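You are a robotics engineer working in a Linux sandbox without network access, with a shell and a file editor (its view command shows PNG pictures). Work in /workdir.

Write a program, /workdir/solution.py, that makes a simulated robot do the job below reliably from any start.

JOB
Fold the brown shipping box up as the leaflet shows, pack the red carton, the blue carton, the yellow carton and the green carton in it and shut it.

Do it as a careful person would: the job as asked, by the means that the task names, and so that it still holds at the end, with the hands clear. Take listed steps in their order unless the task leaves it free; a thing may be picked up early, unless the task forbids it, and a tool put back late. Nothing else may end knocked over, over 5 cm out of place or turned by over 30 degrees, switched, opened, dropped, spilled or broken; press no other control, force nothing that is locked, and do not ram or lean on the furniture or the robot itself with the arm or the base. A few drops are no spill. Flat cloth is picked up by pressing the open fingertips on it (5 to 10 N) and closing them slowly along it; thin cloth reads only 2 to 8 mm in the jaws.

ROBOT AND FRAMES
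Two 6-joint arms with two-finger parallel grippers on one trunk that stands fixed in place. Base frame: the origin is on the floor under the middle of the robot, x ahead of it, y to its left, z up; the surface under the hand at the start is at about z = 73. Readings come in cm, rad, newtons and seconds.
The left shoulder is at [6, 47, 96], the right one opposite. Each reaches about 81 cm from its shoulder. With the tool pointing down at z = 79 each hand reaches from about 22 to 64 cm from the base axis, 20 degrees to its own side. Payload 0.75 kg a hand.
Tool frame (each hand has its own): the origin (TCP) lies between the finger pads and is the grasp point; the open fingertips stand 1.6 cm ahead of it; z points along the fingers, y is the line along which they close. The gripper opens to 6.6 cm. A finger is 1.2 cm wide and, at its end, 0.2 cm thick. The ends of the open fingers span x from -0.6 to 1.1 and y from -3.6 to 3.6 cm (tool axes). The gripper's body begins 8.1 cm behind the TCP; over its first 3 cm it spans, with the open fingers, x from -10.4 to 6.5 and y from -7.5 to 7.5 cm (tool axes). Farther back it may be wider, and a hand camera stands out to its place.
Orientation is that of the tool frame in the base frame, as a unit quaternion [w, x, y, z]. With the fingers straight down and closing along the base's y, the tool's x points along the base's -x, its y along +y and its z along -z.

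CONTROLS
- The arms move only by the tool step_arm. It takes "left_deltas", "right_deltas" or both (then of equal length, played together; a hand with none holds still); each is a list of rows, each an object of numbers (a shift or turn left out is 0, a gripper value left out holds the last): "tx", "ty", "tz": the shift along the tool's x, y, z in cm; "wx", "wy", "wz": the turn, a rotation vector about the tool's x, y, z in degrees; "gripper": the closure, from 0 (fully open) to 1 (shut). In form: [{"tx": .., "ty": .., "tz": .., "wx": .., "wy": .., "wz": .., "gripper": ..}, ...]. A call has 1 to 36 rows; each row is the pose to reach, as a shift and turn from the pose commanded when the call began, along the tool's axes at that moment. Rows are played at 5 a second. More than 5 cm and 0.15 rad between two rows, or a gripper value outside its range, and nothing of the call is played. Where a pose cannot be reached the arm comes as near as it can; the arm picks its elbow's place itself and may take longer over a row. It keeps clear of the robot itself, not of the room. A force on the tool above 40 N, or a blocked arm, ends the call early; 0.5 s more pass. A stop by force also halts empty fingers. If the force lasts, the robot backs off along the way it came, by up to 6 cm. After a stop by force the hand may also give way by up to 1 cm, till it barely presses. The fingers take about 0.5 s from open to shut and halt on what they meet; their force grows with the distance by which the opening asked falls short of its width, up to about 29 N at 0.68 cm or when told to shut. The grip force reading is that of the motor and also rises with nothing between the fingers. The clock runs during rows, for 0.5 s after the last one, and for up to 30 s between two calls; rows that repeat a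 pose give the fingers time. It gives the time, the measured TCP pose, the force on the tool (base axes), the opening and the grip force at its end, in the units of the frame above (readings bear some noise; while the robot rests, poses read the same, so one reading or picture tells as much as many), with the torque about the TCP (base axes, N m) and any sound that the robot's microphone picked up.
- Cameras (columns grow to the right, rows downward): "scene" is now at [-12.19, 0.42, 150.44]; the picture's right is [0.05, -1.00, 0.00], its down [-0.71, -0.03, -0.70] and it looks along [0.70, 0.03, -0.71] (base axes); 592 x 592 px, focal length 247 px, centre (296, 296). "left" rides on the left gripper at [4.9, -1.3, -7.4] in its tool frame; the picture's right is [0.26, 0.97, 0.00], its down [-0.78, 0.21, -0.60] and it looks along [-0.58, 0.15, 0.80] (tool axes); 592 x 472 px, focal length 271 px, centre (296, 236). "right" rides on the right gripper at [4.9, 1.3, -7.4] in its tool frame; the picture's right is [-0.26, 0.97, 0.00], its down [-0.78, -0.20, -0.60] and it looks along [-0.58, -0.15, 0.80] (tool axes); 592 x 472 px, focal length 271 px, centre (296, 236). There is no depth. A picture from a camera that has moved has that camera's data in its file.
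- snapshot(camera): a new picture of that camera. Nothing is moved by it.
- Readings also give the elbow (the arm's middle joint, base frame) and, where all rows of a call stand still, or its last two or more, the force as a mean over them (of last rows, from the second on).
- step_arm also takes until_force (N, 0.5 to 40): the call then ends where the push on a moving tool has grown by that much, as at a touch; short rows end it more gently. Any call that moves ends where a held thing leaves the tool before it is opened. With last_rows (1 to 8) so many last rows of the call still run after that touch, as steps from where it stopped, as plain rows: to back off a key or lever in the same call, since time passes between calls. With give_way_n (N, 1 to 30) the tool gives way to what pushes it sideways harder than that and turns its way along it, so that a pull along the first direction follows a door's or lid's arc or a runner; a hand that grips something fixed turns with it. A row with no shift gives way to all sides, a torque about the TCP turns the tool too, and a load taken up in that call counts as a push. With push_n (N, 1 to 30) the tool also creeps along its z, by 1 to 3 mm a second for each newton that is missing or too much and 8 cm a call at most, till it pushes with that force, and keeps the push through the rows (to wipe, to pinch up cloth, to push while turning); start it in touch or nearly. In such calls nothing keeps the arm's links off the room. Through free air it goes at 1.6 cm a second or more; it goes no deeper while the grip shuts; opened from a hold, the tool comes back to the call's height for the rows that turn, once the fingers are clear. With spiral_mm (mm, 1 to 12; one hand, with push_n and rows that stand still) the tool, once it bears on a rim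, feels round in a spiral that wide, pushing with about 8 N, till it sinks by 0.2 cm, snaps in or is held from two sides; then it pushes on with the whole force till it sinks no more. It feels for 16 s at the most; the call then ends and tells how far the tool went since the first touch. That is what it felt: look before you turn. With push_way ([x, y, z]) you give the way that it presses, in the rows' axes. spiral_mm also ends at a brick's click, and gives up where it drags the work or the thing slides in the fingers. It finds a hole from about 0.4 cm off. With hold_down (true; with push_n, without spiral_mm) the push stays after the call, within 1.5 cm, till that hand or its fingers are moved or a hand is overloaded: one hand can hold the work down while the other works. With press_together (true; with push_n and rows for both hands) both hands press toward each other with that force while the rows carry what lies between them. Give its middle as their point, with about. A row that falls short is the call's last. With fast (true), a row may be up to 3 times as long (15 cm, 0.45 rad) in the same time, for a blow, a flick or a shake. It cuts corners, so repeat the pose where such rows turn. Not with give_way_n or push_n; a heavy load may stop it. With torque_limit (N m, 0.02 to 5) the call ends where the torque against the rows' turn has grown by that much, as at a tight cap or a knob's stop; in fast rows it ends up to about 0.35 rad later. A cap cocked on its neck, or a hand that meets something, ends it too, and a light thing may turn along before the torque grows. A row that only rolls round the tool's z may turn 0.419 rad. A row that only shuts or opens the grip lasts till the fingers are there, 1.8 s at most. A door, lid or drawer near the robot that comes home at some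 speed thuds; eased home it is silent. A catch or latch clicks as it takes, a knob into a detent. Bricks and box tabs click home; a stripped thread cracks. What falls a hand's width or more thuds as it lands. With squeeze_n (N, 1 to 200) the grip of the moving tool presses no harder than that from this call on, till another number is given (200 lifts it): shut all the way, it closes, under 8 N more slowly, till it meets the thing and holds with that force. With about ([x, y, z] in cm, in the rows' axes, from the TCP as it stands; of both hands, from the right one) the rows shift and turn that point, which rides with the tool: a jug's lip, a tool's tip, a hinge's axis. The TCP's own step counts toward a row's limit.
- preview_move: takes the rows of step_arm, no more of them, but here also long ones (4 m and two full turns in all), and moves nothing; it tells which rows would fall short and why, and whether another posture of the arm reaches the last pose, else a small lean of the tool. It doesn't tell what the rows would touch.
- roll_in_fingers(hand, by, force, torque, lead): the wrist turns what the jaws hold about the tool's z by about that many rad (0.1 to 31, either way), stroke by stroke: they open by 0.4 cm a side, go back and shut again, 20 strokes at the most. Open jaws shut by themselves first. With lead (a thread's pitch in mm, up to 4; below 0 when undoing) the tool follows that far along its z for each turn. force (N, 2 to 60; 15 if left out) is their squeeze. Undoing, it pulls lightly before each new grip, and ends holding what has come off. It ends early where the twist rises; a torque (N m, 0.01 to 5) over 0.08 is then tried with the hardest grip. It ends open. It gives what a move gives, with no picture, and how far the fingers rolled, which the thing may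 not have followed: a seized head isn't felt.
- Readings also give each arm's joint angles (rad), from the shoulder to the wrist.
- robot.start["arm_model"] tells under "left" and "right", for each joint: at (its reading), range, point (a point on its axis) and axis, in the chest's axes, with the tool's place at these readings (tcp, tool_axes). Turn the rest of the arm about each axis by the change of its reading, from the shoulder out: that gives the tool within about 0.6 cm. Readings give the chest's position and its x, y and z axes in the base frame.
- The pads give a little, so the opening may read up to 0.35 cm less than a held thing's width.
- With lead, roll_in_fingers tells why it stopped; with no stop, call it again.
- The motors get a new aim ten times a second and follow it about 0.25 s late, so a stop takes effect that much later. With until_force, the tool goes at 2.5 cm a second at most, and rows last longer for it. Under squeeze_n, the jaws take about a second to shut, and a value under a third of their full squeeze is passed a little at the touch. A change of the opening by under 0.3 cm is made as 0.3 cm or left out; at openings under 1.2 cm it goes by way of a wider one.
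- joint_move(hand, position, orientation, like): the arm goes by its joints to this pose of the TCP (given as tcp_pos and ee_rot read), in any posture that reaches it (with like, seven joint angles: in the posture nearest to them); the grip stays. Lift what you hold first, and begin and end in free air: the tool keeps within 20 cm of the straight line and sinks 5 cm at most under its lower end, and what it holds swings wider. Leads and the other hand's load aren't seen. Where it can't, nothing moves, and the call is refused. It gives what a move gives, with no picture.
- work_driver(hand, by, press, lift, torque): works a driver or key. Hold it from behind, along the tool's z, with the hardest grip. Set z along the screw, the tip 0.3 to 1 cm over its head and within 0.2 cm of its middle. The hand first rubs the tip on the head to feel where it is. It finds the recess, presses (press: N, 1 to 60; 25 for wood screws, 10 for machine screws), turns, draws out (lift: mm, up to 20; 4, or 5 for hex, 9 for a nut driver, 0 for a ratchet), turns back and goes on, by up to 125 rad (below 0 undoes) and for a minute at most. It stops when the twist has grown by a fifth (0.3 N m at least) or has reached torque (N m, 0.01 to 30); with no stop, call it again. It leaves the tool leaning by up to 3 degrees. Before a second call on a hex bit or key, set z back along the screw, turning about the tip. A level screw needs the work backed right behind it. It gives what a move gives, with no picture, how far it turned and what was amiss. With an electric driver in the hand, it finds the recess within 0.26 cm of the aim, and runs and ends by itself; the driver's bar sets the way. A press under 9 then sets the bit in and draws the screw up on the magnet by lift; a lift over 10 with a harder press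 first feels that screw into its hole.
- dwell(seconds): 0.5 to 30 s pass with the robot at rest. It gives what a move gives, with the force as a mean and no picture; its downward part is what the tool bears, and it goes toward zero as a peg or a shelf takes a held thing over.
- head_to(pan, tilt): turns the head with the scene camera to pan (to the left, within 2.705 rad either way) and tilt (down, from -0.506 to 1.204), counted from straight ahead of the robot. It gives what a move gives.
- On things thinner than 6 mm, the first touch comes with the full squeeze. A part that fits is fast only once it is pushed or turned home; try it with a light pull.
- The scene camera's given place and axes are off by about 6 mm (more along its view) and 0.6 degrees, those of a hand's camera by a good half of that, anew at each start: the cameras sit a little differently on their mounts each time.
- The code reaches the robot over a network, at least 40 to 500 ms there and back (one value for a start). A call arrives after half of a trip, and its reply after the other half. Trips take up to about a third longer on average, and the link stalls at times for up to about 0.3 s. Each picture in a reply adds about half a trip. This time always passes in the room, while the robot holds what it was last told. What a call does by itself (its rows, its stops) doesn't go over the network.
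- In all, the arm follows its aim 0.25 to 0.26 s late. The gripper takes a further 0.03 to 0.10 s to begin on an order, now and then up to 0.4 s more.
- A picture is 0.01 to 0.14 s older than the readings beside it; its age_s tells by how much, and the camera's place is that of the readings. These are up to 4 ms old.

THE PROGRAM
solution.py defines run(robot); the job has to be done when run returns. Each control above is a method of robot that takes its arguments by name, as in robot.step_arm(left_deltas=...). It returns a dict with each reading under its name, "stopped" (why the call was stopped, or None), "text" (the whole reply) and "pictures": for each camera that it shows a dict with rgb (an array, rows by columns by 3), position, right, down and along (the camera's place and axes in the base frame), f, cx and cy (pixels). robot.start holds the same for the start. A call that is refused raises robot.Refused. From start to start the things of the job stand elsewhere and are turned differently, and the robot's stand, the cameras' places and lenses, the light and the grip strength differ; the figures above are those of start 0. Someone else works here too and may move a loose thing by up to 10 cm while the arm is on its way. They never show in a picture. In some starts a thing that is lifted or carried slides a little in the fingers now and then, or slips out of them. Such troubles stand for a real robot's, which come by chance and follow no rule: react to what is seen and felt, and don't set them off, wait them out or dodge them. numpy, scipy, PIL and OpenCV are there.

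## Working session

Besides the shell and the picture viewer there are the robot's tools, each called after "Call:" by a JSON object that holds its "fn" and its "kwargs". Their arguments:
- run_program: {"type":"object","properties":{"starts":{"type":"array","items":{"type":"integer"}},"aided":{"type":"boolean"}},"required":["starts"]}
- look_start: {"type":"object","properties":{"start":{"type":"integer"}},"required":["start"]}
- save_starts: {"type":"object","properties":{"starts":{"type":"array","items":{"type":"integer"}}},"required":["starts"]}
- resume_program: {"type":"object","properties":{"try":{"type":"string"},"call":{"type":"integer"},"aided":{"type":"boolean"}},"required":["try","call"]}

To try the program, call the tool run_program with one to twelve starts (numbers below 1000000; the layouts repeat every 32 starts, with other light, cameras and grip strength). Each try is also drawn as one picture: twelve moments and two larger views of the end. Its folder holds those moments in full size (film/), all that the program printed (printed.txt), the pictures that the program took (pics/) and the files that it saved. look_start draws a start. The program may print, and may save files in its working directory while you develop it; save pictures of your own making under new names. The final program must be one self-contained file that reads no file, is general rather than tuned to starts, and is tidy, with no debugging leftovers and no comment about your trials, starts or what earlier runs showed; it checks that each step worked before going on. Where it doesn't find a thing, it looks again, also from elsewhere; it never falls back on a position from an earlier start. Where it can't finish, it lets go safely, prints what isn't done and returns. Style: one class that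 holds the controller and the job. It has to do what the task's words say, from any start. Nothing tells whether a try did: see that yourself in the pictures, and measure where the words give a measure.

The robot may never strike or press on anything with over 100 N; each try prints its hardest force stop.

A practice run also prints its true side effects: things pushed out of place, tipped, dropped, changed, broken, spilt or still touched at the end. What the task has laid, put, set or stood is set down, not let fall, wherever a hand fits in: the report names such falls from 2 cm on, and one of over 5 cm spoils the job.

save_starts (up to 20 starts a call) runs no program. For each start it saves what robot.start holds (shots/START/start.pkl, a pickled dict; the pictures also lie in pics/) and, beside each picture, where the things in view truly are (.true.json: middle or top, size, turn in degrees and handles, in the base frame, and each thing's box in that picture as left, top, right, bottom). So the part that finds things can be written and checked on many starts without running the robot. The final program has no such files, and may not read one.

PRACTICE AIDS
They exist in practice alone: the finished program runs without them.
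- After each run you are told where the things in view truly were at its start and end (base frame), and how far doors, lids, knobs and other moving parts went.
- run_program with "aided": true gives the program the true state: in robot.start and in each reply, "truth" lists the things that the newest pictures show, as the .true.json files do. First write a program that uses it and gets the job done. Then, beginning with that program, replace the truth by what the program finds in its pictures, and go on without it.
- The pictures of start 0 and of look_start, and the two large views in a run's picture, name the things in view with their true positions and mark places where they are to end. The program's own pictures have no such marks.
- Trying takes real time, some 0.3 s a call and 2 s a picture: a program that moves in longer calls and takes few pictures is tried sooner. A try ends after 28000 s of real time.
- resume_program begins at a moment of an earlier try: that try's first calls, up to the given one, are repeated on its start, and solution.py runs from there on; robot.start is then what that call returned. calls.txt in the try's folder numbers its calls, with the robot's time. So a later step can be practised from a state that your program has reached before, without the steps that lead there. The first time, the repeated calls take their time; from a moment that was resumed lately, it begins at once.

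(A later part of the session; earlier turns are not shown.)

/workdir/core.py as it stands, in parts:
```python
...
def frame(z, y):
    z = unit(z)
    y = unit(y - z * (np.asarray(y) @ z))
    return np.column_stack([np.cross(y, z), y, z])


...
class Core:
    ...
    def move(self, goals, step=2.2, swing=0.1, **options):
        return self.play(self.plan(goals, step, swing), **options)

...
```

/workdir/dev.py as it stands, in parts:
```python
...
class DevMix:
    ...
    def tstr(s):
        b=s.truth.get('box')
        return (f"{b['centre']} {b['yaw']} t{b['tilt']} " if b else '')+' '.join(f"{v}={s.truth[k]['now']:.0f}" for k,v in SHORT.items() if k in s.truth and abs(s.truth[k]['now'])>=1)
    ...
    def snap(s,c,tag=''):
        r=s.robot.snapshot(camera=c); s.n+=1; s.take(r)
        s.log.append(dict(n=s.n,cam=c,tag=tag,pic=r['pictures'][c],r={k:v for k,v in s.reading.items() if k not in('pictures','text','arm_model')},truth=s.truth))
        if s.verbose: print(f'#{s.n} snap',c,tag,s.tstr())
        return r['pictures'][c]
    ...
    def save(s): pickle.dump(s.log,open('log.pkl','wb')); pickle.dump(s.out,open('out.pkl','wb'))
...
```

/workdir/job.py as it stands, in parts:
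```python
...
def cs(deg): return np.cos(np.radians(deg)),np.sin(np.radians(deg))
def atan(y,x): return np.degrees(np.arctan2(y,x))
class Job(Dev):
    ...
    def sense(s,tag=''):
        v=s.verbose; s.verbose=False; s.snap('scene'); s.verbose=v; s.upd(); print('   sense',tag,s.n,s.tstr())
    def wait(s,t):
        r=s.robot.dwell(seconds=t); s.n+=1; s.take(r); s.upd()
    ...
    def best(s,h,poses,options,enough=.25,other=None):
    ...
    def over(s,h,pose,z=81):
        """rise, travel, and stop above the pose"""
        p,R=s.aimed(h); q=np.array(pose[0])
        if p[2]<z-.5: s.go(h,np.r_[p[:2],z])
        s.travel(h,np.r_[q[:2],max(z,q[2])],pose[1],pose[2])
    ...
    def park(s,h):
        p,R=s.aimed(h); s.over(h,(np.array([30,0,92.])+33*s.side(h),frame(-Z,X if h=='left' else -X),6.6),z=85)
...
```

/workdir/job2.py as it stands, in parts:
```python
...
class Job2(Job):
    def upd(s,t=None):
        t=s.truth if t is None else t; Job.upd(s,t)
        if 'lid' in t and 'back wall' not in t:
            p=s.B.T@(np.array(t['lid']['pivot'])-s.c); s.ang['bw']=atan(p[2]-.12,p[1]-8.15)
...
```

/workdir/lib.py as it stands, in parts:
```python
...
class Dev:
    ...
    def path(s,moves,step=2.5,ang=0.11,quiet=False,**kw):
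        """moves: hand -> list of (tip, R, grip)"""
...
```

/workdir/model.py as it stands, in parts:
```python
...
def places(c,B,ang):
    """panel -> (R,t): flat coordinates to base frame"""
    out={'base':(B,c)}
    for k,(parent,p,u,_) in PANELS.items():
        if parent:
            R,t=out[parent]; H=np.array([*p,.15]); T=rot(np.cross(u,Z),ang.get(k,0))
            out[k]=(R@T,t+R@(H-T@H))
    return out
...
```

```bash
cd /workdir && cat model.py job2.py solution.py t10.py dry.py
```

```text
from core import *
# name: parent, point on the hinge, outward direction, outline (all in the flat blank)
def both(half): return half+[(-x,y) for x,y in half[::-1]]
def mirror(o): return [(-x,y) for x,y in o[::-1]]
SIDE=[(9.65,-7.8),(14.43,-7.8),(14.43,7.8),(9.65,7.8)]
FEAR=[(10,-7.8),(10,-13.52),(13.2,-13.52),(14.22,-11.55),(14.25,-7.8)]
BEAR=[(14.25,7.8),(14.25,11.4),(13.15,13.35),(10,13.35),(10,7.8)]
WING=[(9.2,13.3),(9.7,13.6),(10.6,14.3),(11.5,15.3),(12.3,16.6),(13,18.05),(13,26.1),(9.2,27.7)]
PANELS={
 'base':(None,(0,0),None,both([(9.65,-8.15),(9.65,8.15)])),
 'sR':('base',(9.65,0),X,SIDE),'sL':('base',(-9.65,0),-X,mirror(SIDE)),
 'feR':('sR',(12,-7.8),-Y,FEAR),'feL':('sL',(-12,-7.8),-Y,mirror(FEAR)),
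 'beR':('sR',(12,7.8),Y,BEAR),'beL':('sL',(-12,7.8),Y,mirror(BEAR)),
 'fw':('base',(0,-8.15),-Y,both([(9.8,-12.95),(9.8,-8.15)])),
 'wt':('fw',(0,-12.95),-Y,both([(9.3,-13.65),(9.3,-12.95)])),
 'iw':('wt',(0,-13.65),-Y,both([(9.05,-17.95),(9.3,-13.65)])),
 'bw':('base',(0,8.15),Y,both([(9.8,8.15),(9.8,12.95)])),
 'lid':('bw',(0,12.95),Y,both([(9.2,12.95),(9.2,28.25)])),
 'flap':('lid',(0,28.25),Y,both([(8.6,28.25),(7.45,32.2)])),
 'wR':('lid',(9.2,22),X,WING),'wL':('lid',(-9.2,22),-X,mirror(WING)),
}
def places(c,B,ang):
    """panel -> (R,t): flat coordinates to base frame"""
    out={'base':(B,c)}
    for k,(parent,p,u,_) in PANELS.items():
        if parent:
            R,t=out[parent]; H=np.array([*p,.15]); T=rot(np.cross(u,Z),ang.get(k,0))
            out[k]=(R@T,t+R@(H-T@H))
    return out
import cv2
def fill(poly,step=.4):
    P=np.array(poly,np.float32); g=np.array(np.meshgrid(*[np.linspace(a,b,int((b-a)/step)+2) for a,b in zip(P.min(0),P.max(0))])).reshape(2,-1).T
    g=g[[cv2.pointPolygonTest(P,tuple(map(float,p)),True)>-.02 for p in g]]
    return np.c_[g,np.full(len(g),.15)]
FILL={k:fill(v[3]) for k,v in PANELS.items()}
BOXES=np.array([[-3,3,-7.5,7.5,9,11.5],[-10.4,3,-3.2,3.2,11,16],[3,6.5,-3,3,8.5,11.5],[-3.3,3.3,-3.3,3.3,16,24]])
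def gap_to(points,tip,tool,gap):
    q=(points-tip)@tool*[1,1,-1]; d=np.clip(q[:,2],0,7); y=abs(q[:,1])-gap/2
    finger=np.max([(abs(q[:,0])-.6-.31*d)*.95,-y,(y-.2-.36*d)*.94,-q[:,2],q[:,2]-9],0)
    body=np.min([np.maximum(b[::2]-q,q-b[1::2]).max(1) for b in BOXES],0)
    return finger.min(),body.min()
from job import *
from model import *
class Job2(Job):
    def upd(s,t=None):
        t=s.truth if t is None else t; Job.upd(s,t)
        if 'lid' in t and 'back wall' not in t:
            p=s.B.T@(np.array(t['lid']['pivot'])-s.c); s.ang['bw']=atan(p[2]-.12,p[1]-8.15)
    def hinge(s,key,along=0,**ang):
        parent,p,u,_=PANELS[key]; R,t=places(s.c,s.B,{**s.ang,**ang})[parent]; a=np.cross(u,Z)
        return t+R@(np.array([*p,.15])+along*abs(a)),R@u,R@Z,R@abs(a)
    def clear(s,pose,skip=(),**ang):
        P=places(s.c,s.B,{**s.ang,**ang}); r={k:min(gap_to(FILL[k]@R.T+t,*pose[:3]))-.15 for k,(R,t) in P.items() if k not in skip}
        r['table']=hull(*pose[:3])[:,2].min()-73; k=min(r,key=r.get); return f'{k}:{r[k]:.1f}'
    def face(s,H,o,w,rho,g=0,back=0,side=0):
        """jaws along the panel that stands at w degrees from its parent; the inner fingertip is rho from the hinge"""
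        p,u,n,t=H; c,sn=cs(w); r=u*c+n*sn; m=n*c-u*sn; cg,sg=cs(o[0]); z=-(r*cg+t*sg)
        return p+r*(rho+.6*abs(sg))-m*(g/2-side)-z*back,frame(z,m*o[1]),g
    def fold(s,h,key,along,leans,top=140,lead=45):
        s.upd(); H=s.hinge(key,along); w0=s.ang[key]+lead
        way=lambda o:[s.face(H,o,w0,.4,4.6,5,.3),s.face(H,o,w0,.4,4.6,0,.3)]+[s.face(H,o,w,.6) for w in np.linspace(w0,top,5)]+[s.face(H,o,85,.6,2.5,0,1.2),s.face(H,o,85,.6,2.5,6,1.2)]
        o=s.best(h,way,[(l,f) for l in leans for f in (1,-1)],.2); w=way(o)
        print('   clear',[s.clear(p,(key,)) for p in w])
        s.over(h,w[0],z=86); s.move({h:w[:2]},squeeze_n=200); s.verbose=True
        s.move({h:[w[2]]*2},step=.5)
        for p in w[3:7]: s.move({h:[p]},swing=.08)
        s.wait(1); s.move({h:[s.face(H,o,85,.6),w[7]]}); s.move({h:[w[8]]}); s.verbose=False; s.sense()
    def front(s,o,x=0,g=0,up=0,P=0):
        c,sn=cs(o[0]); return s.W(x,-7.8,2+up),frame(s.B@(-Z*c-X*sn),s.B@Y*o[1]),g,-P*Z
    def take_front(s,h,x=0,leans=(0,-10,10)):
        s.upd(); o=s.best(h,lambda o:[s.front(o,x,4,6),s.front(o,x,4)],[(l,f) for l in leans for f in (1,-1)],.2)
        s.over(h,s.front(o,x,4,6)); s.move({h:[s.front(o,x,4,6),s.front(o,x,4)]},squeeze_n=200); s.move({h:[s.front(o,x)]*2}); s.move({h:[s.front(o,x,P=12)]})
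    def shift(s,h,c,yaw):
        s.upd(); T=rot(Z,(yaw-s.yaw+180)%360-180); p,R=s.aimed(h); p=np.array([*c,73])+T@(p-s.c)
        s.go(h,s.aimed(h)[0]); s.move({h:[(p+.1*Z,T@R),(p,T@R,None,-12*Z)]},step=1,swing=.04); s.sense('shifted')
    def raise_lid(s,A,B,rest=25,top=90):
        s.upd(); u=s.B@Y; H=s.W(0,8.15,.15); L=24.05; O=s.W(0,-8.3,0); p,R=s.aimed(A); rise=6.
        def tilted(k,P=0):
            T=rot(s.B@X,k*np.degrees(rise/40.5)); return O+T@(p-O),T@R,0,-P*Z
        def fork(o,th,dz=0,out=0,g=4.6):
            c,sn=cs(th); cp,sp=cs(max(48,th)); return s.jaw(B,H,u,o,L*c-2.6*cp+out,dz+L*sn-2.6*sp,-42,g)
        o=s.best(B,lambda o:[fork(o,12,2,3.5),fork(o,12,-1,3.5)]+[fork(o,t) for t in np.linspace(12,top,5)],[(l,f) for l in (0,15,-15) for f in (1,-1)],.2)
        s.verbose=True; s.move({A:[tilted(0),tilted(1,3)]},swing=.03); s.sense('tilted')
        s.over(B,fork(o,12,2,3.5)); s.move({B:[fork(o,12,-1,3.5),fork(o,12,-1,0)]},step=1); s.snap(B)
        s.move({A:[tilted(0),tilted(0,12)],B:[fork(o,15)]},swing=.03)
        th=15
        for t in (45,70,top,52,rest): s.move({B:[fork(o,x) for x in np.linspace(th,t,5)]},step=1.5); th=t
        s.move({B:[fork(o,rest,1,1.5),fork(o,rest,4,5)]},step=1.2); s.verbose=False; s.sense()
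    def side_grip(s,o,y=0,g=0,up=0,P=0,sx=1):
        c,sn=cs(o[0]); return s.W(9.65*sx,y,2+up),frame(s.B@(-Z*c+Y*sn),s.B@X*o[1]),g,-P*Z
    def take_side(s,h,y,leans,flips=(1,-1)):
        s.upd(); o=s.best(h,lambda o:[s.side_grip(o,y,4,6),s.side_grip(o,y,4)],[(l,f) for l in leans for f in flips],.15)
        print('   clear',s.clear(s.side_grip(o,y,4),('sR',)),s.clear(s.side_grip(o,y),('sR',)))
        s.over(h,s.side_grip(o,y,4,6)); s.move({h:[s.side_grip(o,y,4,6),s.side_grip(o,y,4)]},squeeze_n=200); s.move({h:[s.side_grip(o,y)]*2}); s.move({h:[s.side_grip(o,y,P=12)]})
    def fold_flap(s,h,top=141,lead=42):
        s.upd(); b0=s.ang['bw']+s.ang['lid']; H=lambda b:s.hinge('flap',0,bw=b,lid=0)
        way=lambda o:[s.face(H(b0),o,lead,.4,4.6,5,.3),s.face(H(b0),o,lead,.4,4.6,0,.3),s.face(H(b0),o,lead,.6)]+[s.face(H(b),o,w,.6) for b,w in ((8,70),(3,100),(2,top),(15,110),(30,85))]+[s.face(H(30),o,85,.6,3,0,1.5),s.face(H(30),o,85,.6,3,6,1.5)]
        o=s.best(h,way,[(l,f) for l in (0,15,30,-15) for f in (1,-1)],.2); w=way(o)
        s.over(h,w[0],z=86); s.move({h:w[:2]},squeeze_n=200); s.verbose=True
        s.move({h:[w[2]]*2},step=.5)
        for p in w[3:]: s.move({h:[p]},swing=.08,step=1.2)
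        s.verbose=False; s.sense()
    def on_front(s,o,up=0,P=0,g=5):
        c,sn=cs(o[0]); R=frame(s.B@(-Z*c+Y*sn),s.B@X*o[1]); return s.W(0,-7.8+.6*c,5.1+.6*sn+up),R,g,-P*Z
    def press_front(s,h):
        s.upd(); o=s.best(h,lambda o:[s.on_front(o,5),s.on_front(o)],[(l,f) for l in (45,38,30) for f in (1,-1)],.15)
        s.over(h,s.on_front(o,4),z=83); s.move({h:[s.on_front(o,.5),s.on_front(o),s.on_front(o,0,18)]},step=1)
    def sweep_pose(s,o,b,l,r,off=.5,tilt=42):
        R,t=places(s.c,s.B,dict(bw=b,lid=l))['lid']; c,sn=cs(tilt); cg,sg=cs(o[0])
        T=frame(s.B@(-(Z*c+Y*sn)*cg-X*sg),s.B@(Y*c-Z*sn)*o[1])
        return R@np.array([0,12.95+r,-off])+t,T,0
    def sweep_at(s,o,b,l,r,P=0,fwd=0):
        p,R,g=s.sweep_pose(o,b,l,r)
        if r>15: p=p-2.2*s.B@(Y*cs(68)[0]+Z*cs(68)[1])+.3*s.B@Y
        return p-fwd*s.B@Y,R,g,-P*Z
    def on_flap(s,o,l,f,rho=2.3,off=.15,g=5):
        c,sn=cs(o[0]); R=frame(s.B@(-Z*c+Y*sn),s.B@X*o[1]); T,t=places(s.c,s.B,dict(bw=90,lid=l,flap=f))['flap']
        return T@np.array([0,28.25+rho,.15-off])+t-.6*s.B@(Y*c+Z*sn),R,g
import sys; sys.path.insert(0,'/workdir')
from job2 import *
def run(robot):
    d=Job2(robot,'062_start0'); h='left'; r='right'
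    try:
        d.verbose=True; o=(0,-1); a=(45,1); lid=lambda l,**k:d.sweep_at(o,90,l,7,**k)
        q,R=d.aimed(h); d.move({h:[(q,R),(q+Z-3*d.B@Y,R),d.on_flap(a,70,71,off=2.5)]}); d.upd()
        d.move({r:[lid(60),lid(70)]},step=1); d.upd()
        d.move({h:[d.on_flap(a,70,71,off=.6)]},step=.6)
        for f in (80,90,100,108): d.move({h:[d.on_flap(a,70,f)],r:[lid(70,fwd=.3*(f-71)/30)]},step=.4)
        d.snap(h)
        for l in (74,78): d.move({h:[d.on_flap(a,l,108)],r:[lid(l+2,fwd=.3)]},step=.4)
        d.move({h:[d.on_flap(a,76,108,off=2.5)]},step=.6); d.upd()
        for l in (86,94,104): d.move({r:[lid(l)]},step=.4)
        p=lid(90); d.move({r:[p,(p[0]+6*Z,p[1])]}); d.park(r); d.park(h); d.sense(); d.wait(30); d.sense(); d.wait(30); d.sense()
    finally: d.save()
import sys,solution,pickle,dry
from dry import *
from job2 import Job2
class Dry2(Dry,Job2):
    def shift(s,h,c,yaw): Job2.shift(s,h,c,yaw); s.put(c,yaw)
run,call=sys.argv[1],int(sys.argv[2])
D=Dry2((36.9,-.3),177); D.save=lambda:0
D.out=[o for o in pickle.load(open(f'runs/{run}/out.pkl','rb')) if o['n']<=call]
for o in D.out: D.upd(o['truth'])
for k,v in D.out[-1]['state'].items(): setattr(D,k,v)
solution.Job2=lambda r,n:D
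solution.run(None)
import pickle; from job import *
from kin import Fake
class Dry(Job):
    def __init__(s,c,yaw,**ang):
        Job.__init__(s,Fake()); s.c=np.array([*c,73.]); s.yaw=yaw; s.B=rot(Z,yaw); s.ang.update(ang); s.truth={}
    def play(s,rows,**k):
        for h,w in rows.items(): s.aim[h],s.gap[h],s.push[h]=w[-1]
        s.n+=1; return True
    def joints(s,h): return s.aim[h] if hasattr(s,'aim') else Job.joints(s,h)
    def snap(s,*a): pass
    def sense(s,*a): pass
    def wait(s,t): pass
    def put(s,c,yaw): s.c=np.array([*c,73.]); s.yaw=yaw; s.B=rot(Z,yaw)
```

```bash
cd /workdir && ls runs | tail -8; ls runs/065_start0 runs/065_start0/* | head -60; cat runs/065_start0/printed.txt | cut -c1-260 | head -60; ls pics; cat shots/0/pics/000_scene.true.json | head -c 5000
```

```text
058_start0
059_start0
060_start0
061_start0
062_start0
063_start0
064_start0
065_start0
runs/065_start0/calls.txt
runs/065_start0/film.png
runs/065_start0/log.pkl
runs/065_start0/out.pkl
runs/065_start0/printed.txt
runs/065_start0/solution.py

runs/065_start0:
calls.txt
film
film.png
log.pkl
out.pkl
pics
printed.txt
solution.py

runs/065_start0/film:
00_876s.png
01_876s.png
02_924s.png
03_924s.png
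04_953s.png
05_953s.png
06_984s.png
07_984s.png
08_1015s.png
09_1015s.png
10_1016s.png
11_1016s.png

runs/065_start0/pics:
528_left.json
528_left.png
539_scene.json
539_scene.png
541_scene.json
541_scene.png
543_scene.json
543_scene.png
#445 L[ 0.11 -9.88  9.83] e[0.11 0.16 0.29] F[ 1.  0. -4.] w5.0/0 | [40.0, 4.8, 73.1] -177.0 t0 sR=89 beR=90 beL=91 fw=90 wt=80 iw=99 bw=90 lid=49 flap=71 wR=100 wL=100
#446 R[-0.27  1.64  8.83] e[-0.27 -0.15  0.88] F[5. 7. 7.] w0.0/23 | [40.1, 5.5, 73.1] -178.0 t0 sR=89 beR=90 beL=91 fw=90 wt=80 iw=99 bw=90 lid=57 flap=70 wR=100 wL=100
#447 L[ 0.18 -8.4   8.69] e[0.17 0.16 0.35] F[ 3. -3.  2.] w5.0/0 | [40.2, 5.5, 73.1] -178.0 t0 sR=89 beR=90 beL=91 fw=90 wt=80 iw=99 bw=90 lid=59 flap=75 wR=100 wL=100
#448 L[ 0.04 -8.01  8.  ] e[ 0.04 -0.08  0.16] F[ 2. -5.  2.] w5.0/0 R[-0.28  1.72  8.51] e[-0.28  0.02  0.55] F[5. 8. 6.] w0.0/23 | [40.3, 6.0, 73.1] -178.0 t0 sR=89 beR=90 beL=91 fw=90 wt=80 iw=99 bw=90 lid=59 flap=91 wR=100 wL=100
#449 L[-0.01 -7.72  7.8 ] e[-0.01 -0.14  0.15] F[ 3. -5.  1.] w5.0/0 R[-0.29  1.59  8.58] e[-0.29 -0.01  0.63] F[5. 7. 5.] w0.0/23 | [40.3, 6.1, 73.1] -178.0 t0 sR=89 beR=90 beL=91 fw=90 wt=80 iw=99 bw=90 lid=58 flap=99 wR=100 wL=100
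#450 L[ 0.01 -7.29  7.6 ] e[ 0.01 -0.09  0.09] F[ 3. -6.  1.] w5.0/0 R[-0.32  1.44  8.56] e[-0.32 -0.06  0.6 ] F[6. 8. 5.] w0.0/23 | [40.4, 6.3, 73.1] -178.0 t0 sR=89 beR=90 beL=91 fw=90 wt=80 iw=99 bw=90 lid=58 flap=106 wR=100 wL=100
#451 L[-0.   -7.06  7.53] e[-0.01 -0.18  0.06] F[ 3. -5.  1.] w5.0/0 R[-0.36  1.41  8.62] e[-0.36 -0.02  0.66] F[4. 8. 5.] w0.0/23 | [40.4, 6.3, 73.1] -178.0 t0 sR=89 beR=90 beL=91 fw=90 wt=80 iw=99 bw=90 lid=58 flap=111 wR=100 wL=100
#452 snap left  [40.4, 6.3, 73.1] -178.0 t0 sR=89 beR=90 beL=91 fw=90 wt=80 iw=99 bw=90 lid=58 flap=112 wR=100 wL=100
#453 L[-0.05 -7.11  6.52] e[-0.05 -0.05  0.08] F[-2. -1. -0.] w5.0/0 R[-0.49  1.09  8.23] e[-0.49 -0.13  0.96] F[4. 8. 6.] w0.0/22 | [40.4, 6.4, 73.1] -178.0 t0 sR=89 beR=90 beL=91 fw=90 wt=80 iw=99 bw=90 lid=62 flap=116 wR=100 wL=100
#454 L[ 0.02 -7.33  5.53] e[ 0.02 -0.18  0.13] F[-0. -2.  2.] w5.0/0 R[-0.34  0.82  7.7 ] e[-0.34 -0.25  0.9 ] F[3. 4. 6.] w0.0/22 | [40.4, 6.4, 73.1] -178.0 t0 sR=89 beR=90 beL=91 fw=90 wt=80 iw=99 bw=90 lid=67 flap=115 wR=100 wL=100
#455 L[ 0.07 -9.37  5.78] e[0.07 0.09 0.02] F[-4.  1. -5.] w5.0/0 | [40.3, 6.4, 73.1] -177.0 t0 sR=89 beR=90 beL=91 fw=90 wt=80 iw=99 bw=90 lid=68 flap=85 wR=100 wL=100
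#456 R[-0.36  0.83  7.67] e[-0.36 -0.39  1.59] F[ 7.  9. 11.] w0.0/23 | [40.5, 7.3, 73.1] -176.0 t0 sR=89 beR=90 beL=91 fw=90 wt=80 iw=99 bw=90 lid=67 flap=94 wR=100 wL=100
#457 R[-0.57  0.36  7.73] e[-0.57 -0.76  2.62] F[ 7. 10. 18.] w0.0/23 | [40.6, 7.8, 73.1] -176.0 t0 sR=89 beR=90 beL=91 fw=90 wt=80 iw=99 bw=91 lid=67 flap=100 wR=100 wL=100
#458 R[-0.66  0.    7.72] e[-0.66 -1.2   3.83] F[ 8. 11. 22.] w0.0/22 | [40.7, 8.2, 73.1] -175.0 t0 sR=89 beR=90 beL=91 fw=90 wt=80 iw=99 bw=91 lid=66 flap=104 wR=100 wL=100
#459 R[ 0.11  1.   11.35] e[ 0.11 -0.15 -0.25] F[ 1.  2. -2.] w0.0/23 | [39.8, 14.3, 73.1] -177.0 t0 sR=89 sL=89 beR=88 fw=90 wt=80 iw=99 bw=61 lid=43 flap=72 wR=100 wL=100
#460 R[12.19 38.68 19.31] e[-0.16 -0.13  0.31] F[-4. -3. -0.] w6.6/0 | [39.7, 14.7, 73.1] -177.0 t0 sR=89 sL=89 beR=88 beL=91 fw=90 wt=80 iw=99 bw=50 lid=38 wR=100 wL=100
#461 L[ 0.1  -8.62 12.17] e[ 0.02 -0.05  0.17] F[-0. -0. -3.] w5.0/0 | [39.7, 14.7, 73.1] -177.0 t0 sR=89 sL=89 beL=91 fw=90 wt=80 iw=99 bw=50 lid=38 flap=72 wR=100 wL=100
#462 L[  9.01 -27.12  19.36] e[ 0.11 -0.02  0.36] F[-5.  2. -1.] w6.6/0 | [39.7, 14.7, 73.1] -177.0 t0 sR=89 sL=89 beR=88 fw=90 wt=80 iw=99 bw=50 lid=38 flap=72 wR=100 wL=100
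   sense  463 [39.7, 14.7, 73.1] -177.0 t0 sR=89 sL=89 beR=88 fw=90 wt=80 iw=99 lid=38 flap=72 wR=100 wL=100
   sense  465 [39.7, 14.7, 73.1] -177.0 t0 sR=89 sL=89 beR=88 fw=90 wt=80 iw=99 lid=38 flap=72 wR=100 wL=100
   sense  467 [39.7, 14.7, 73.1] -177.0 t0 sR=89 sL=89 beR=88 fw=90 wt=80 iw=99 lid=38 flap=72 wR=100 wL=100
a.png
all0.png
all1.png
b.png
m.png
mosaic.png
{"time_s": 0.0, "things": [{"name": "brown shipping box", "centre": [43.1, 3.1, 73.1], "size": [19.3, 16.3, 0.3], "yaw": 161.0, "tilt": 0, "foot_top_z": [73.0, 73.3], "box": [264, 316, 324, 369]}, {"name": "red carton", "centre": [51.0, 33.5, 74.2], "size": [4.4, 4.4, 2.4], "yaw": -124.0, "tilt": 0, "foot_top_z": [73.0, 75.4], "box": [213, 312, 229, 327]}, {"name": "brown shipping box inside", "top": [43.1, 3.0, 73.3], "size": [16.6, 12.6], "yaw": 161.0}, {"name": "blue carton", "centre": [40.9, 43.4, 74.2], "size": [5.6, 3.8, 2.4], "yaw": 110.0, "tilt": 0, "foot_top_z": [73.0, 75.4], "box": [179, 331, 196, 346]}, {"name": "yellow carton", "centre": [37.6, -35.3, 73.9], "size": [6.0, 3.4, 1.8], "yaw": 110.0, "tilt": 0, "foot_top_z": [73.0, 74.8], "box": [392, 350, 413, 364]}, {"name": "green carton", "centre": [61.9, -40.6, 74.1], "size": [7.8, 2.8, 2.2], "yaw": -74.0, "tilt": 0, "foot_top_z": [73.0, 75.2], "box": [390, 302, 411, 313]}, {"name": "brown shipping box lid", "centre": [36.3, -16.4, 73.1], "moves": "turns", "axis": [-0.94, 0.33, 0.0], "pivot": [38.8, -9.1, 73.1], "now": 0.0, "shut_open": [90.0, 0.0], "box": [321, 333, 375, 390]}, {"name": "brown shipping box back wall", "centre": [39.6, -6.9, 73.1], "moves": "turns", "axis": [-0.94, 0.33, 0.0], "pivot": [40.4, -4.6, 73.1], "now": -0.0, "shut_open": [90.0, 0.0], "box": [307, 328, 336, 374]}, {"name": "brown shipping box left lid wing", "centre":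 [46.6, -20.3, 73.1], "handles": [[47.6, -21.8, 73.1]], "moves": "turns", "axis": [-0.33, -0.94, 0.0], "pivot": [45.0, -19.4, 73.1], "now": 0.0, "shut_open": [90.0, 0.0], "box": [337, 329, 373, 344]}, {"name": "brown shipping box right front ear", "centre": [35.3, 17.2, 73.1], "handles": [[36.4, 19.2, 73.1]], "moves": "turns", "axis": [0.94, -0.33, 0.0], "pivot": [34.3, 14.5, 73.1], "now": -0.0, "shut_open": [90.0, 0.0], "box": [246, 349, 265, 364]}, {"name": "brown shipping box lid flap", "centre": [33.1, -25.4, 73.1], "handles": [[32.7, -26.6, 73.1]], "moves": "turns", "axis": [-0.94, 0.33, 0.0], "pivot": [33.8, -23.6, 73.1], "now": 0.0, "shut_open": [90.0, 0.0], "box": [366, 347, 385, 390]}, {"name": "brown shipping box left back ear", "centre": [51.0, -10.8, 73.1], "handles": [[49.4, -12.4, 73.1]], "moves": "turns", "axis": [-0.94, 0.33, 0.0], "pivot": [52.0, -8.3, 73.1], "now": 0.0, "shut_open": [90.0, 0.0], "box": [323, 320, 339, 332]}, {"name": "brown shipping box right lid wing", "centre": [25.8, -13.0, 73.1], "handles": [[24.1, -13.6, 73.1]], "moves": "turns", "axis": [0.33, 0.94, 0.0], "pivot": [27.6, -13.3, 73.1], "now": 0.0, "shut_open": [90.0, 0.0], "box": [322, 374, 363, 398]}, {"name": "brown shipping box wall top", "centre": [47.5, 15.7, 73.1], "moves": "turns", "axis": [0.94, -0.33, 0.0], "pivot": [47.4, 15.3, 73.1], "now": -0.0, "shut_open": [90.0, 0.0], "box": [252, 313, 275, 349]}, {"name": "brown shipping box front wall", "centre": [46.6, 13.1, 73.1], "moves": "turns", "axis": [0.94, -0.33, 0.0], "pivot": [45.8, 10.8, 73.1], "now": -0.0, "shut_open": [90.0, 0.0], "box": [252, 313, 286, 354]}, {"name": "brown shipping box inner wall", "centre": [48.4, 18.2, 73.1], "handles": [[48.9, 19.7, 73.1]], "moves": "turns", "axis": [0.94, -0.33, 0.0], "pivot":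 [47.6, 16.0, 73.1], "now": -0.0, "shut_open": [90.0, 0.0], "box": [241, 310, 273, 348]}]}
```

View /workdir/start0/pics/000_scene.png

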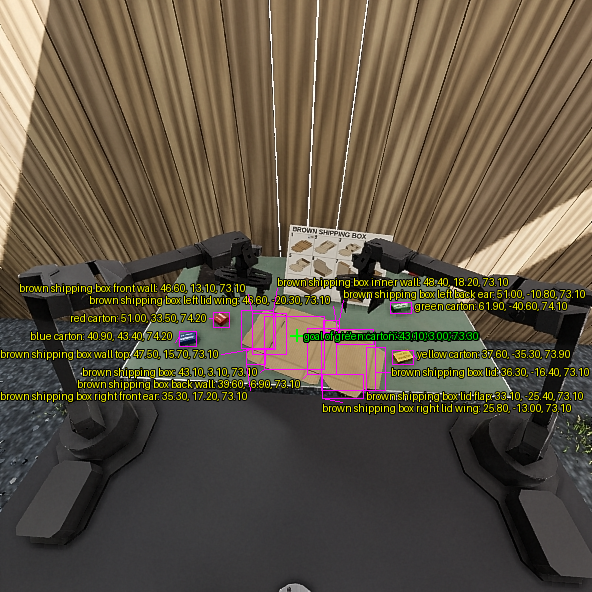

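```bash
cd /workdir && cat >> job2.py <<'EOF'
    def corner(s,o,b,l,a,tilt,g,P=0,up=0):
        """rear fingertip on the lid's outer face, a before the flap's hinge"""
        T,t=places(s.c,s.B,dict(bw=b,lid=l))['lid']; c,sn=cs(tilt); cg,sg=cs(o[0]); y=s.B@(Y*c+Z*sn)
        z=s.B@((Y*sn-Z*c)*cg-X*sg)
        return T@np.array([0,28.25-a,0])+t-y*g/2-z*.6*abs(sg)+up*Z,frame(z,y*o[1]),g,-P*Z
    def tuck_pose(s,o,l,f,a=4,rho=2.3,off=0,S=0):
        P=places(s.c,s.B,dict(bw=90,lid=l,flap=f)); U=P['lid'][0]@np.array([0,28.25-a,0])+P['lid'][1]
        L=P['flap'][0]@np.array([0,28.25+rho,-off])+P['flap'][1]; d=s.B.T@(U-L)
        p,R,g,_=s.corner(o,90,l,a,atan(d[2],d[1]),min(6.6,np.linalg.norm(d))); return p,R,g,S*s.B@Y
    def backstop(s,o,off=0,up=0,S=0):
        c,sn=cs(o[0]); return s.W(0,8.3+.6*c+off,3.2+up),frame(s.B@(-Z*c-Y*sn),s.B@X*o[1]),5,-S*s.B@Y
EOF
cat > solution.py <<'EOF'
import sys; sys.path.insert(0,'/workdir')
from job2 import *
def run(robot):
    d=Job2(robot,'065_start0'); h='left'; r='right'
    try:
        d.upd(); b0,l0=50,38
        way=lambda o:[d.corner(o,b0,l0,2,0,6.6,up=5),d.corner(o,b0,l0,2,0,6.6)]+[d.corner(o,b,l,a,t,6.6) for b,l,a,t in ((65,42,2.3,0),(78,50,2.8,0),(87,58,3.4,3),(90,68,4,8))]
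        o=d.best(h,lambda o:way(o)+[d.tuck_pose(o,70,112),d.tuck_pose(o,79,112)],[(l,f) for l in (0,12) for f in (1,-1)],.2); w=way(o)
        w[0]=(w[0][0]+1.2*d.B@Y,*w[0][1:]); w[1]=(w[1][0]+1.2*d.B@Y,*w[1][1:])
        d.over(h,w[0],z=95); d.verbose=True; d.move({h:w[:2]},squeeze_n=200)
        for p in w[2:]: d.move({h:[p]},step=1.2)
        d.upd(); d.snap(h)
        k=d.best(r,lambda k:[d.backstop(k,3,4),d.backstop(k)],[(l,f) for l in (45,55,25) for f in (1,-1)],.15)
        d.over(r,d.backstop(k,3,4),z=82); d.move({r:[d.backstop(k,1),d.backstop(k,0)]},step=.8); d.upd()
        d.move({h:[d.tuck_pose(o,69,71,rho=2.8,off=.3)]},step=.6)
        for f in (85,100,112): d.move({h:[d.tuck_pose(o,70,f,S=(f-71)/12)],r:[d.backstop(k,S=(f-71)/12)]},step=.4)
        d.snap(h)
        for l in (75,80): d.move({h:[d.tuck_pose(o,l,112,S=3)]},step=.4)
        d.move({h:[d.corner(o,90,80,4,12,6.6,3)],r:[d.backstop(k)]},step=.5)
        d.move({h:[d.corner(o,90,85,4,6,6.6,5),d.corner(o,90,90,4,3,6.6,12)]},step=.5); d.wait(2); print(d.tstr())
        d.move({h:[d.corner(o,90,90,4,3,6.6),d.corner(o,90,90,4,3,6.6,up=6)],r:[d.backstop(k,3,4)]},step=.8)
        d.park(r); d.park(h); d.sense(); d.wait(30); d.sense(); d.wait(30); d.sense()
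    finally: d.save()
EOF
tail -3 runs/065_start0/calls.txt; python3 t10.py 065_start0 467
```

```text
465 984.0 s snapshot
466 1015.0 s dwell
467 1015.3 s snapshot
   option (0, -1) [-0.07  0.51]
   option (45, 1) [0.27]
```

Call:
{"fn": "resume_program", "kwargs": {"try": "065_start0", "call": 467, "aided": true}}

```text
start 0: the program ran to its end; ended at 1129 s after 30 calls; force stops 0; side effects: none; picture: runs/066_start0/film.png
truly, at the start (base frame, cm): brown shipping box middle [43.1, 3.1, 73.1], turned 161.0 degrees; red carton middle [51.0, 33.5, 74.2], turned -124.0 degrees; brown shipping box inside top [43.1, 3.0, 73.3], turned 161.0 degrees; blue carton middle [40.9, 43.4, 74.2], turned 110.0 degrees; yellow carton middle [37.6, -35.3, 73.9], turned 110.0 degrees; green carton middle [61.9, -40.6, 74.1], turned -74.0 degrees; brown shipping box lid middle [36.3, -16.4, 73.1], turned to 0.0 degrees (shut 90.0, open 0.0); brown shipping box back wall middle [39.6, -6.9, 73.1], turned to -0.0 degrees (shut 90.0, open 0.0); brown shipping box left lid wing middle [46.6, -20.3, 73.1], turned to 0.0 degrees (shut 90.0, open 0.0); brown shipping box right front ear middle [35.3, 17.2, 73.1], turned to -0.0 degrees (shut 90.0, open 0.0); brown shipping box lid flap middle [33.1, -25.4, 73.1], turned to 0.0 degrees (shut 90.0, open 0.0); brown shipping box left back ear middle [51.0, -10.8, 73.1], turned to 0.0 degrees (shut 90.0, open 0.0); brown shipping box right lid wing middle [25.8, -13.0, 73.1], turned to 0.0 degrees (shut 90.0, open 0.0); brown shipping box wall top middle [47.5, 15.7, 73.1], turned to -0.0 degrees (shut 90.0, open 0.0); brown shipping box front wall middle [46.6, 13.1, 73.1], turned to -0.0 degrees (shut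 90.0, open 0.0); brown shipping box inner wall middle [48.4, 18.2, 73.1], turned to -0.0 degrees (shut 90.0, open 0.0)
truly, at the end (base frame, cm): red carton middle [51.0, 33.5, 74.2], turned -124.0 degrees; blue carton middle [40.9, 43.4, 74.2], turned 110.0 degrees; yellow carton middle [37.2, -36.9, 73.9], turned 113.0 degrees; green carton middle [61.9, -40.6, 74.1], turned -74.0 degrees; brown shipping box wall top middle [39.6, 24.2, 78.0], turned to 79.8 degrees (shut 90.0, open 0.0); brown shipping box lid flap middle [39.6, 23.3, 76.2], turned to 87.6 degrees (shut 90.0, open 0.0); brown shipping box front wall middle [39.6, 24.5, 75.6], turned to 89.5 degrees (shut 90.0, open 0.0); brown shipping box inner wall middle [39.6, 23.8, 75.7], turned to 99.2 degrees (shut 90.0, open 0.0); brown shipping box right lid wing middle [31.1, 15.5, 76.2], turned to 99.0 degrees (shut 90.0, open 0.0); brown shipping box right side middle [30.3, 15.9, 75.6], turned to 89.1 degrees (shut 90.0, open 0.0); brown shipping box lid middle [40.0, 15.6, 78.0], turned to 91.9 degrees (shut 90.0, open 0.0); brown shipping box left lid wing middle [48.8, 16.4, 76.2], turned to 99.6 degrees (shut 90.0, open 0.0); brown shipping box left side middle [49.6, 16.8, 75.6], turned to 89.1 degrees (shut 90.0, open 0.0); brown shipping box back wall middle [40.3, 8.1, 75.6], turned to 87.4 degrees (shut 90.0, open 0.0)
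truly, parts that move: brown shipping box lid turns from 90 (shut) to 0 (open) degrees: 0 at the start, 0 to 91.9 on the way, 91.9 at the end; brown shipping box back wall turns from 90 (shut) to 0 (open) degrees: -0 at the start, -0 to 90.6 on the way, 87.4 at the end; brown shipping box left lid wing turns from 90 (shut) to 0 (open) degrees: 0 at the start, 0 to 99.6 on the way, 99.6 at the end; brown shipping box right front ear turns from 90 (shut) to 0 (open) degrees: -0 at the start, -0 to -0 on the way, -0 at the end; brown shipping box lid flap turns from 90 (shut) to 0 (open) degrees: 0 at the start, 0 to 120.6 on the way, 87.6 at the end; brown shipping box left back ear turns from 90 (shut) to 0 (open) degrees: 0 at the start, 0 to 0 on the way, 0 at the end; brown shipping box right lid wing turns from 90 (shut) to 0 (open) degrees: 0 at the start, 0 to 99.7 on the way, 99 at the end; brown shipping box wall top turns from 90 (shut) to 0 (open) degrees: -0 at the start, -0 to 79.9 on the way, 79.8 at the end
 sR=89 sL=89 wt=80 iw=99 bw=87 lid=72 flap=91 wR=99
#480 L[ 0.13 -4.46  8.74] e[0.13 0.13 0.29] F[-4.  1. -0.] w4.7/1 R[-0.26  8.64  3.38] e[-0.26 -0.08  0.18] F[4. 6. 1.] w5.0/0 | [40.1, 15.1, 73.1] -177.0 t0 sR=89 sL=89 wt=80 iw=99 bw=87 lid=72 flap=105 wR=99
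#481 L[ 0.03 -4.17  8.82] e[0.03 0.18 0.4 ] F[-5. -0. -0.] w4.0/2 R[-0.3   8.57  3.47] e[-0.3  -0.16  0.27] F[2. 6. 3.] w5.0/0 | [40.2, 15.2, 73.1] -177.0 t0 sR=89 sL=89 wt=80 iw=99 bw=85 lid=73 flap=119 wR=99
#482 snap left  [40.2, 15.2, 73.1] -177.0 t0 sR=89 sL=89 fw=90 wt=80 iw=99 bw=85 lid=73 flap=119 wR=99 wL=100
#483 L[ 0.03 -4.37  7.71] e[0.03 0.24 0.39] F[-1. -2.  4.] w4.0/2 | [40.2, 15.2, 73.1] -177.0 t0 sR=89 sL=89 fw=90 wt=80 iw=99 bw=86 lid=76 flap=121 wR=99 wL=100
#484 L[ 0.01 -4.54  6.63] e[0.01 0.23 0.44] F[-0. -1.  4.] w4.0/2 | [40.2, 15.2, 73.1] -177.0 t0 sR=89 sL=89 fw=90 wt=80 iw=99 bw=86 lid=81 flap=120 wR=99 wL=100
#485 L[ 0.21 -5.96  6.51] e[0.21 0.22 0.13] F[ 3. -4.  2.] w6.6/0 R[-0.29  8.46  3.46] e[-0.29 -0.27  0.26] F[1. 2. 1.] w5.0/0 | [40.0, 15.9, 73.1] -177.0 t0 sR=89 sL=89 fw=90 wt=80 iw=99 bw=86 lid=81 flap=92 wR=99 wL=100
#486 L[ 0.31 -6.41  5.08] e[0.31 0.04 0.15] F[ 3. -3. 11.] w6.6/0 | [39.9, 15.9, 73.1] -177.0 t0 sR=89 sL=89 fw=90 wt=80 iw=99 bw=87 lid=92 flap=88 wR=99 wL=100
[39.9, 15.9, 73.1] -177.0 t0 sR=89 sL=89 fw=90 wt=80 iw=99 bw=87 lid=92 flap=88 wR=99 wL=100
#488 L[-0.01 -6.55 11.17] e[-0.01 -0.1   0.24] F[ 1.  1. -2.] w6.6/0 R[ 0.03 11.7   7.  ] e[ 0.03 -0.02 -0.2 ] F[-5. -5. -4.] w5.0/0 | [39.9, 16.3, 73.1] -177.0 t0 sR=89 sL=89 fw=90 wt=80 iw=99 bw=87 lid=92 flap=88 wR=99 wL=100
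#489 R[ 0.07 11.69 11.72] e[ 0.07 -0.03 -0.28] F[ 2. -0. -4.] w5.0/0 | [39.9, 16.3, 73.1] -177.0 t0 sR=89 sL=89 fw=90 wt=80 iw=99 bw=87 lid=92 flap=88 wR=99 wL=100
#490 R[12.44 48.22 19.25] e[-0.   -0.1   0.25] F[-4. -2.  0.] w6.6/0 | [39.9, 16.3, 73.1] -177.0 t0 sR=89 sL=89 fw=90 wt=80 iw=99 bw=87 lid=92 flap=88 wR=99 wL=100
#491 L[ 0.03 -6.55 12.12] e[ 0.03 -0.1   0.12] F[-0. -0. -4.] w6.6/0 | [39.9, 16.3, 73.1] -177.0 t0 sR=89 sL=89 fw=90 wt=80 iw=99 bw=87 lid=92 flap=88 wR=99 wL=100
#492 L[  9.16 -17.55  19.3 ] e[0.16 0.04 0.3 ] F[-4.  3. -1.] w6.6/0 | [39.9, 16.3, 73.1] -177.0 t0 sR=89 sL=89 fw=90 wt=80 iw=99 bw=87 lid=92 flap=88 wR=99 wL=100
   sense  493 sR=89 sL=89 fw=90 wt=80 iw=99 bw=87 lid=92 flap=88 wR=99 wL=100
   sense  495 sR=89 sL=89 fw=90 wt=80 iw=99 bw=87 lid=92 flap=88 wR=99 wL=100
   sense  497 sR=89 sL=89 fw=90 wt=80 iw=99 bw=87 lid=92 flap=88 wR=99 wL=100
```

```bash
cd /workdir && cut -c1-230 runs/066_start0/printed.txt | head -18
```

```text
   option (0, -1) [-0.07  0.51]
#470 L[ 0.24  9.7  17.01] e[ 0.24 -0.05 -0.1 ] F[-2.  1.  2.] w6.6/0 | [39.7, 14.7, 73.1] -177.0 t0 sR=89 sL=89 beR=88 fw=90 wt=80 iw=99 bw=50 lid=38 flap=72 wR=100
#471 L[ 0.2   3.21 16.97] e[ 0.2  -0.01 -0.01] F[-5.  6. -0.] w6.6/0 | [39.7, 15.4, 73.2] -177.0 t0 sR=89 sL=89 beR=88 fw=90 wt=80 iw=99 bw=61 lid=42 flap=72 wR=100
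#472 L[ 0.15 -1.7  14.94] e[0.15 0.03 0.15] F[-6.  5.  0.] w6.6/0 | [39.7, 15.4, 73.1] -177.0 t0 sR=89 sL=89 beR=88 fw=90 wt=80 iw=99 bw=72 lid=52 flap=72 wR=100
#473 L[ 0.09 -4.43 12.12] e[0.09 0.13 0.4 ] F[-5.  4. -0.] w6.6/1 | [39.7, 15.4, 73.1] -177.0 t0 sR=89 sL=89 beR=89 fw=90 wt=80 iw=99 bw=82 lid=59 flap=72 wR=100
#474 L[-0.1  -4.97  9.86] e[-0.1   0.57  1.  ] F[-1. -1. 13.] w6.6/1 | [39.9, 15.1, 73.8] -178.0 t5 sR=89 sL=89 beR=89 fw=90 wt=80 iw=99 bw=84 lid=71 flap=68 wR=99
#475 snap left  [39.9, 15.0, 73.8] -178.0 t5 sR=89 sL=89 wt=80 iw=99 bw=85 lid=71 flap=68 wR=99
   option (45, 1) [0.26]
#476 R[-0.   11.67  9.22] e[-0.   -0.05  0.22] F[4. 4. 2.] w5.0/0 | [40.0, 15.0, 73.8] -177.0 t4 sR=89 sL=89 wt=80 iw=99 bw=85 lid=71 flap=68 wR=99
#477 R[-0.34  9.13  2.88] e[-0.35  0.41 -0.32] F[ 5. 12.  1.] w5.0/0 | [40.0, 15.0, 73.6] -177.0 t3 sR=89 sL=89 wt=80 iw=99 bw=84 lid=70 flap=68 wR=99
#478 L[ 0.16 -5.33  9.07] e[ 0.16 -0.02  0.21] F[ 4. -5.  1.] w5.9/0 | [40.0, 15.1, 73.1] -178.0 t0 sR=89 sL=89 wt=80 iw=99 bw=88 lid=69 flap=74 wR=99
#479 L[ 0.08 -4.92  8.79] e[ 0.08 -0.05  0.23] F[-5.  1. -1.] w5.0/0 R[-0.16  8.6   3.39] e[-0.16 -0.12  0.19] F[6. 6. 3.] w5.0/0 | [40.0, 15.1, 73.1] -177.0 t0 sR=89 sL=89 wt=80 iw=99 bw=87 lid=72 flap=91 wR=99
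#480 L[ 0.13 -4.46  8.74] e[0.13 0.13 0.29] F[-4.  1. -0.] w4.7/1 R[-0.26  8.64  3.38] e[-0.26 -0.08  0.18] F[4. 6. 1.] w5.0/0 | [40.1, 15.1, 73.1] -177.0 t0 sR=89 sL=89 wt=80 iw=99 bw=87 lid=72 flap=105 wR=99
#481 L[ 0.03 -4.17  8.82] e[0.03 0.18 0.4 ] F[-5. -0. -0.] w4.0/2 R[-0.3   8.57  3.47] e[-0.3  -0.16  0.27] F[2. 6. 3.] w5.0/0 | [40.2, 15.2, 73.1] -177.0 t0 sR=89 sL=89 wt=80 iw=99 bw=85 lid=73 flap=119 wR=99
#482 snap left  [40.2, 15.2, 73.1] -177.0 t0 sR=89 sL=89 fw=90 wt=80 iw=99 bw=85 lid=73 flap=119 wR=99 wL=100
#483 L[ 0.03 -4.37  7.71] e[0.03 0.24 0.39] F[-1. -2.  4.] w4.0/2 | [40.2, 15.2, 73.1] -177.0 t0 sR=89 sL=89 fw=90 wt=80 iw=99 bw=86 lid=76 flap=121 wR=99 wL=100
#484 L[ 0.01 -4.54  6.63] e[0.01 0.23 0.44] F[-0. -1.  4.] w4.0/2 | [40.2, 15.2, 73.1] -177.0 t0 sR=89 sL=89 fw=90 wt=80 iw=99 bw=86 lid=81 flap=120 wR=99 wL=100
#485 L[ 0.21 -5.96  6.51] e[0.21 0.22 0.13] F[ 3. -4.  2.] w6.6/0 R[-0.29  8.46  3.46] e[-0.29 -0.27  0.26] F[1. 2. 1.] w5.0/0 | [40.0, 15.9, 73.1] -177.0 t0 sR=89 sL=89 fw=90 wt=80 iw=99 bw=86 lid=81 flap=92 wR=99 wL=100
```

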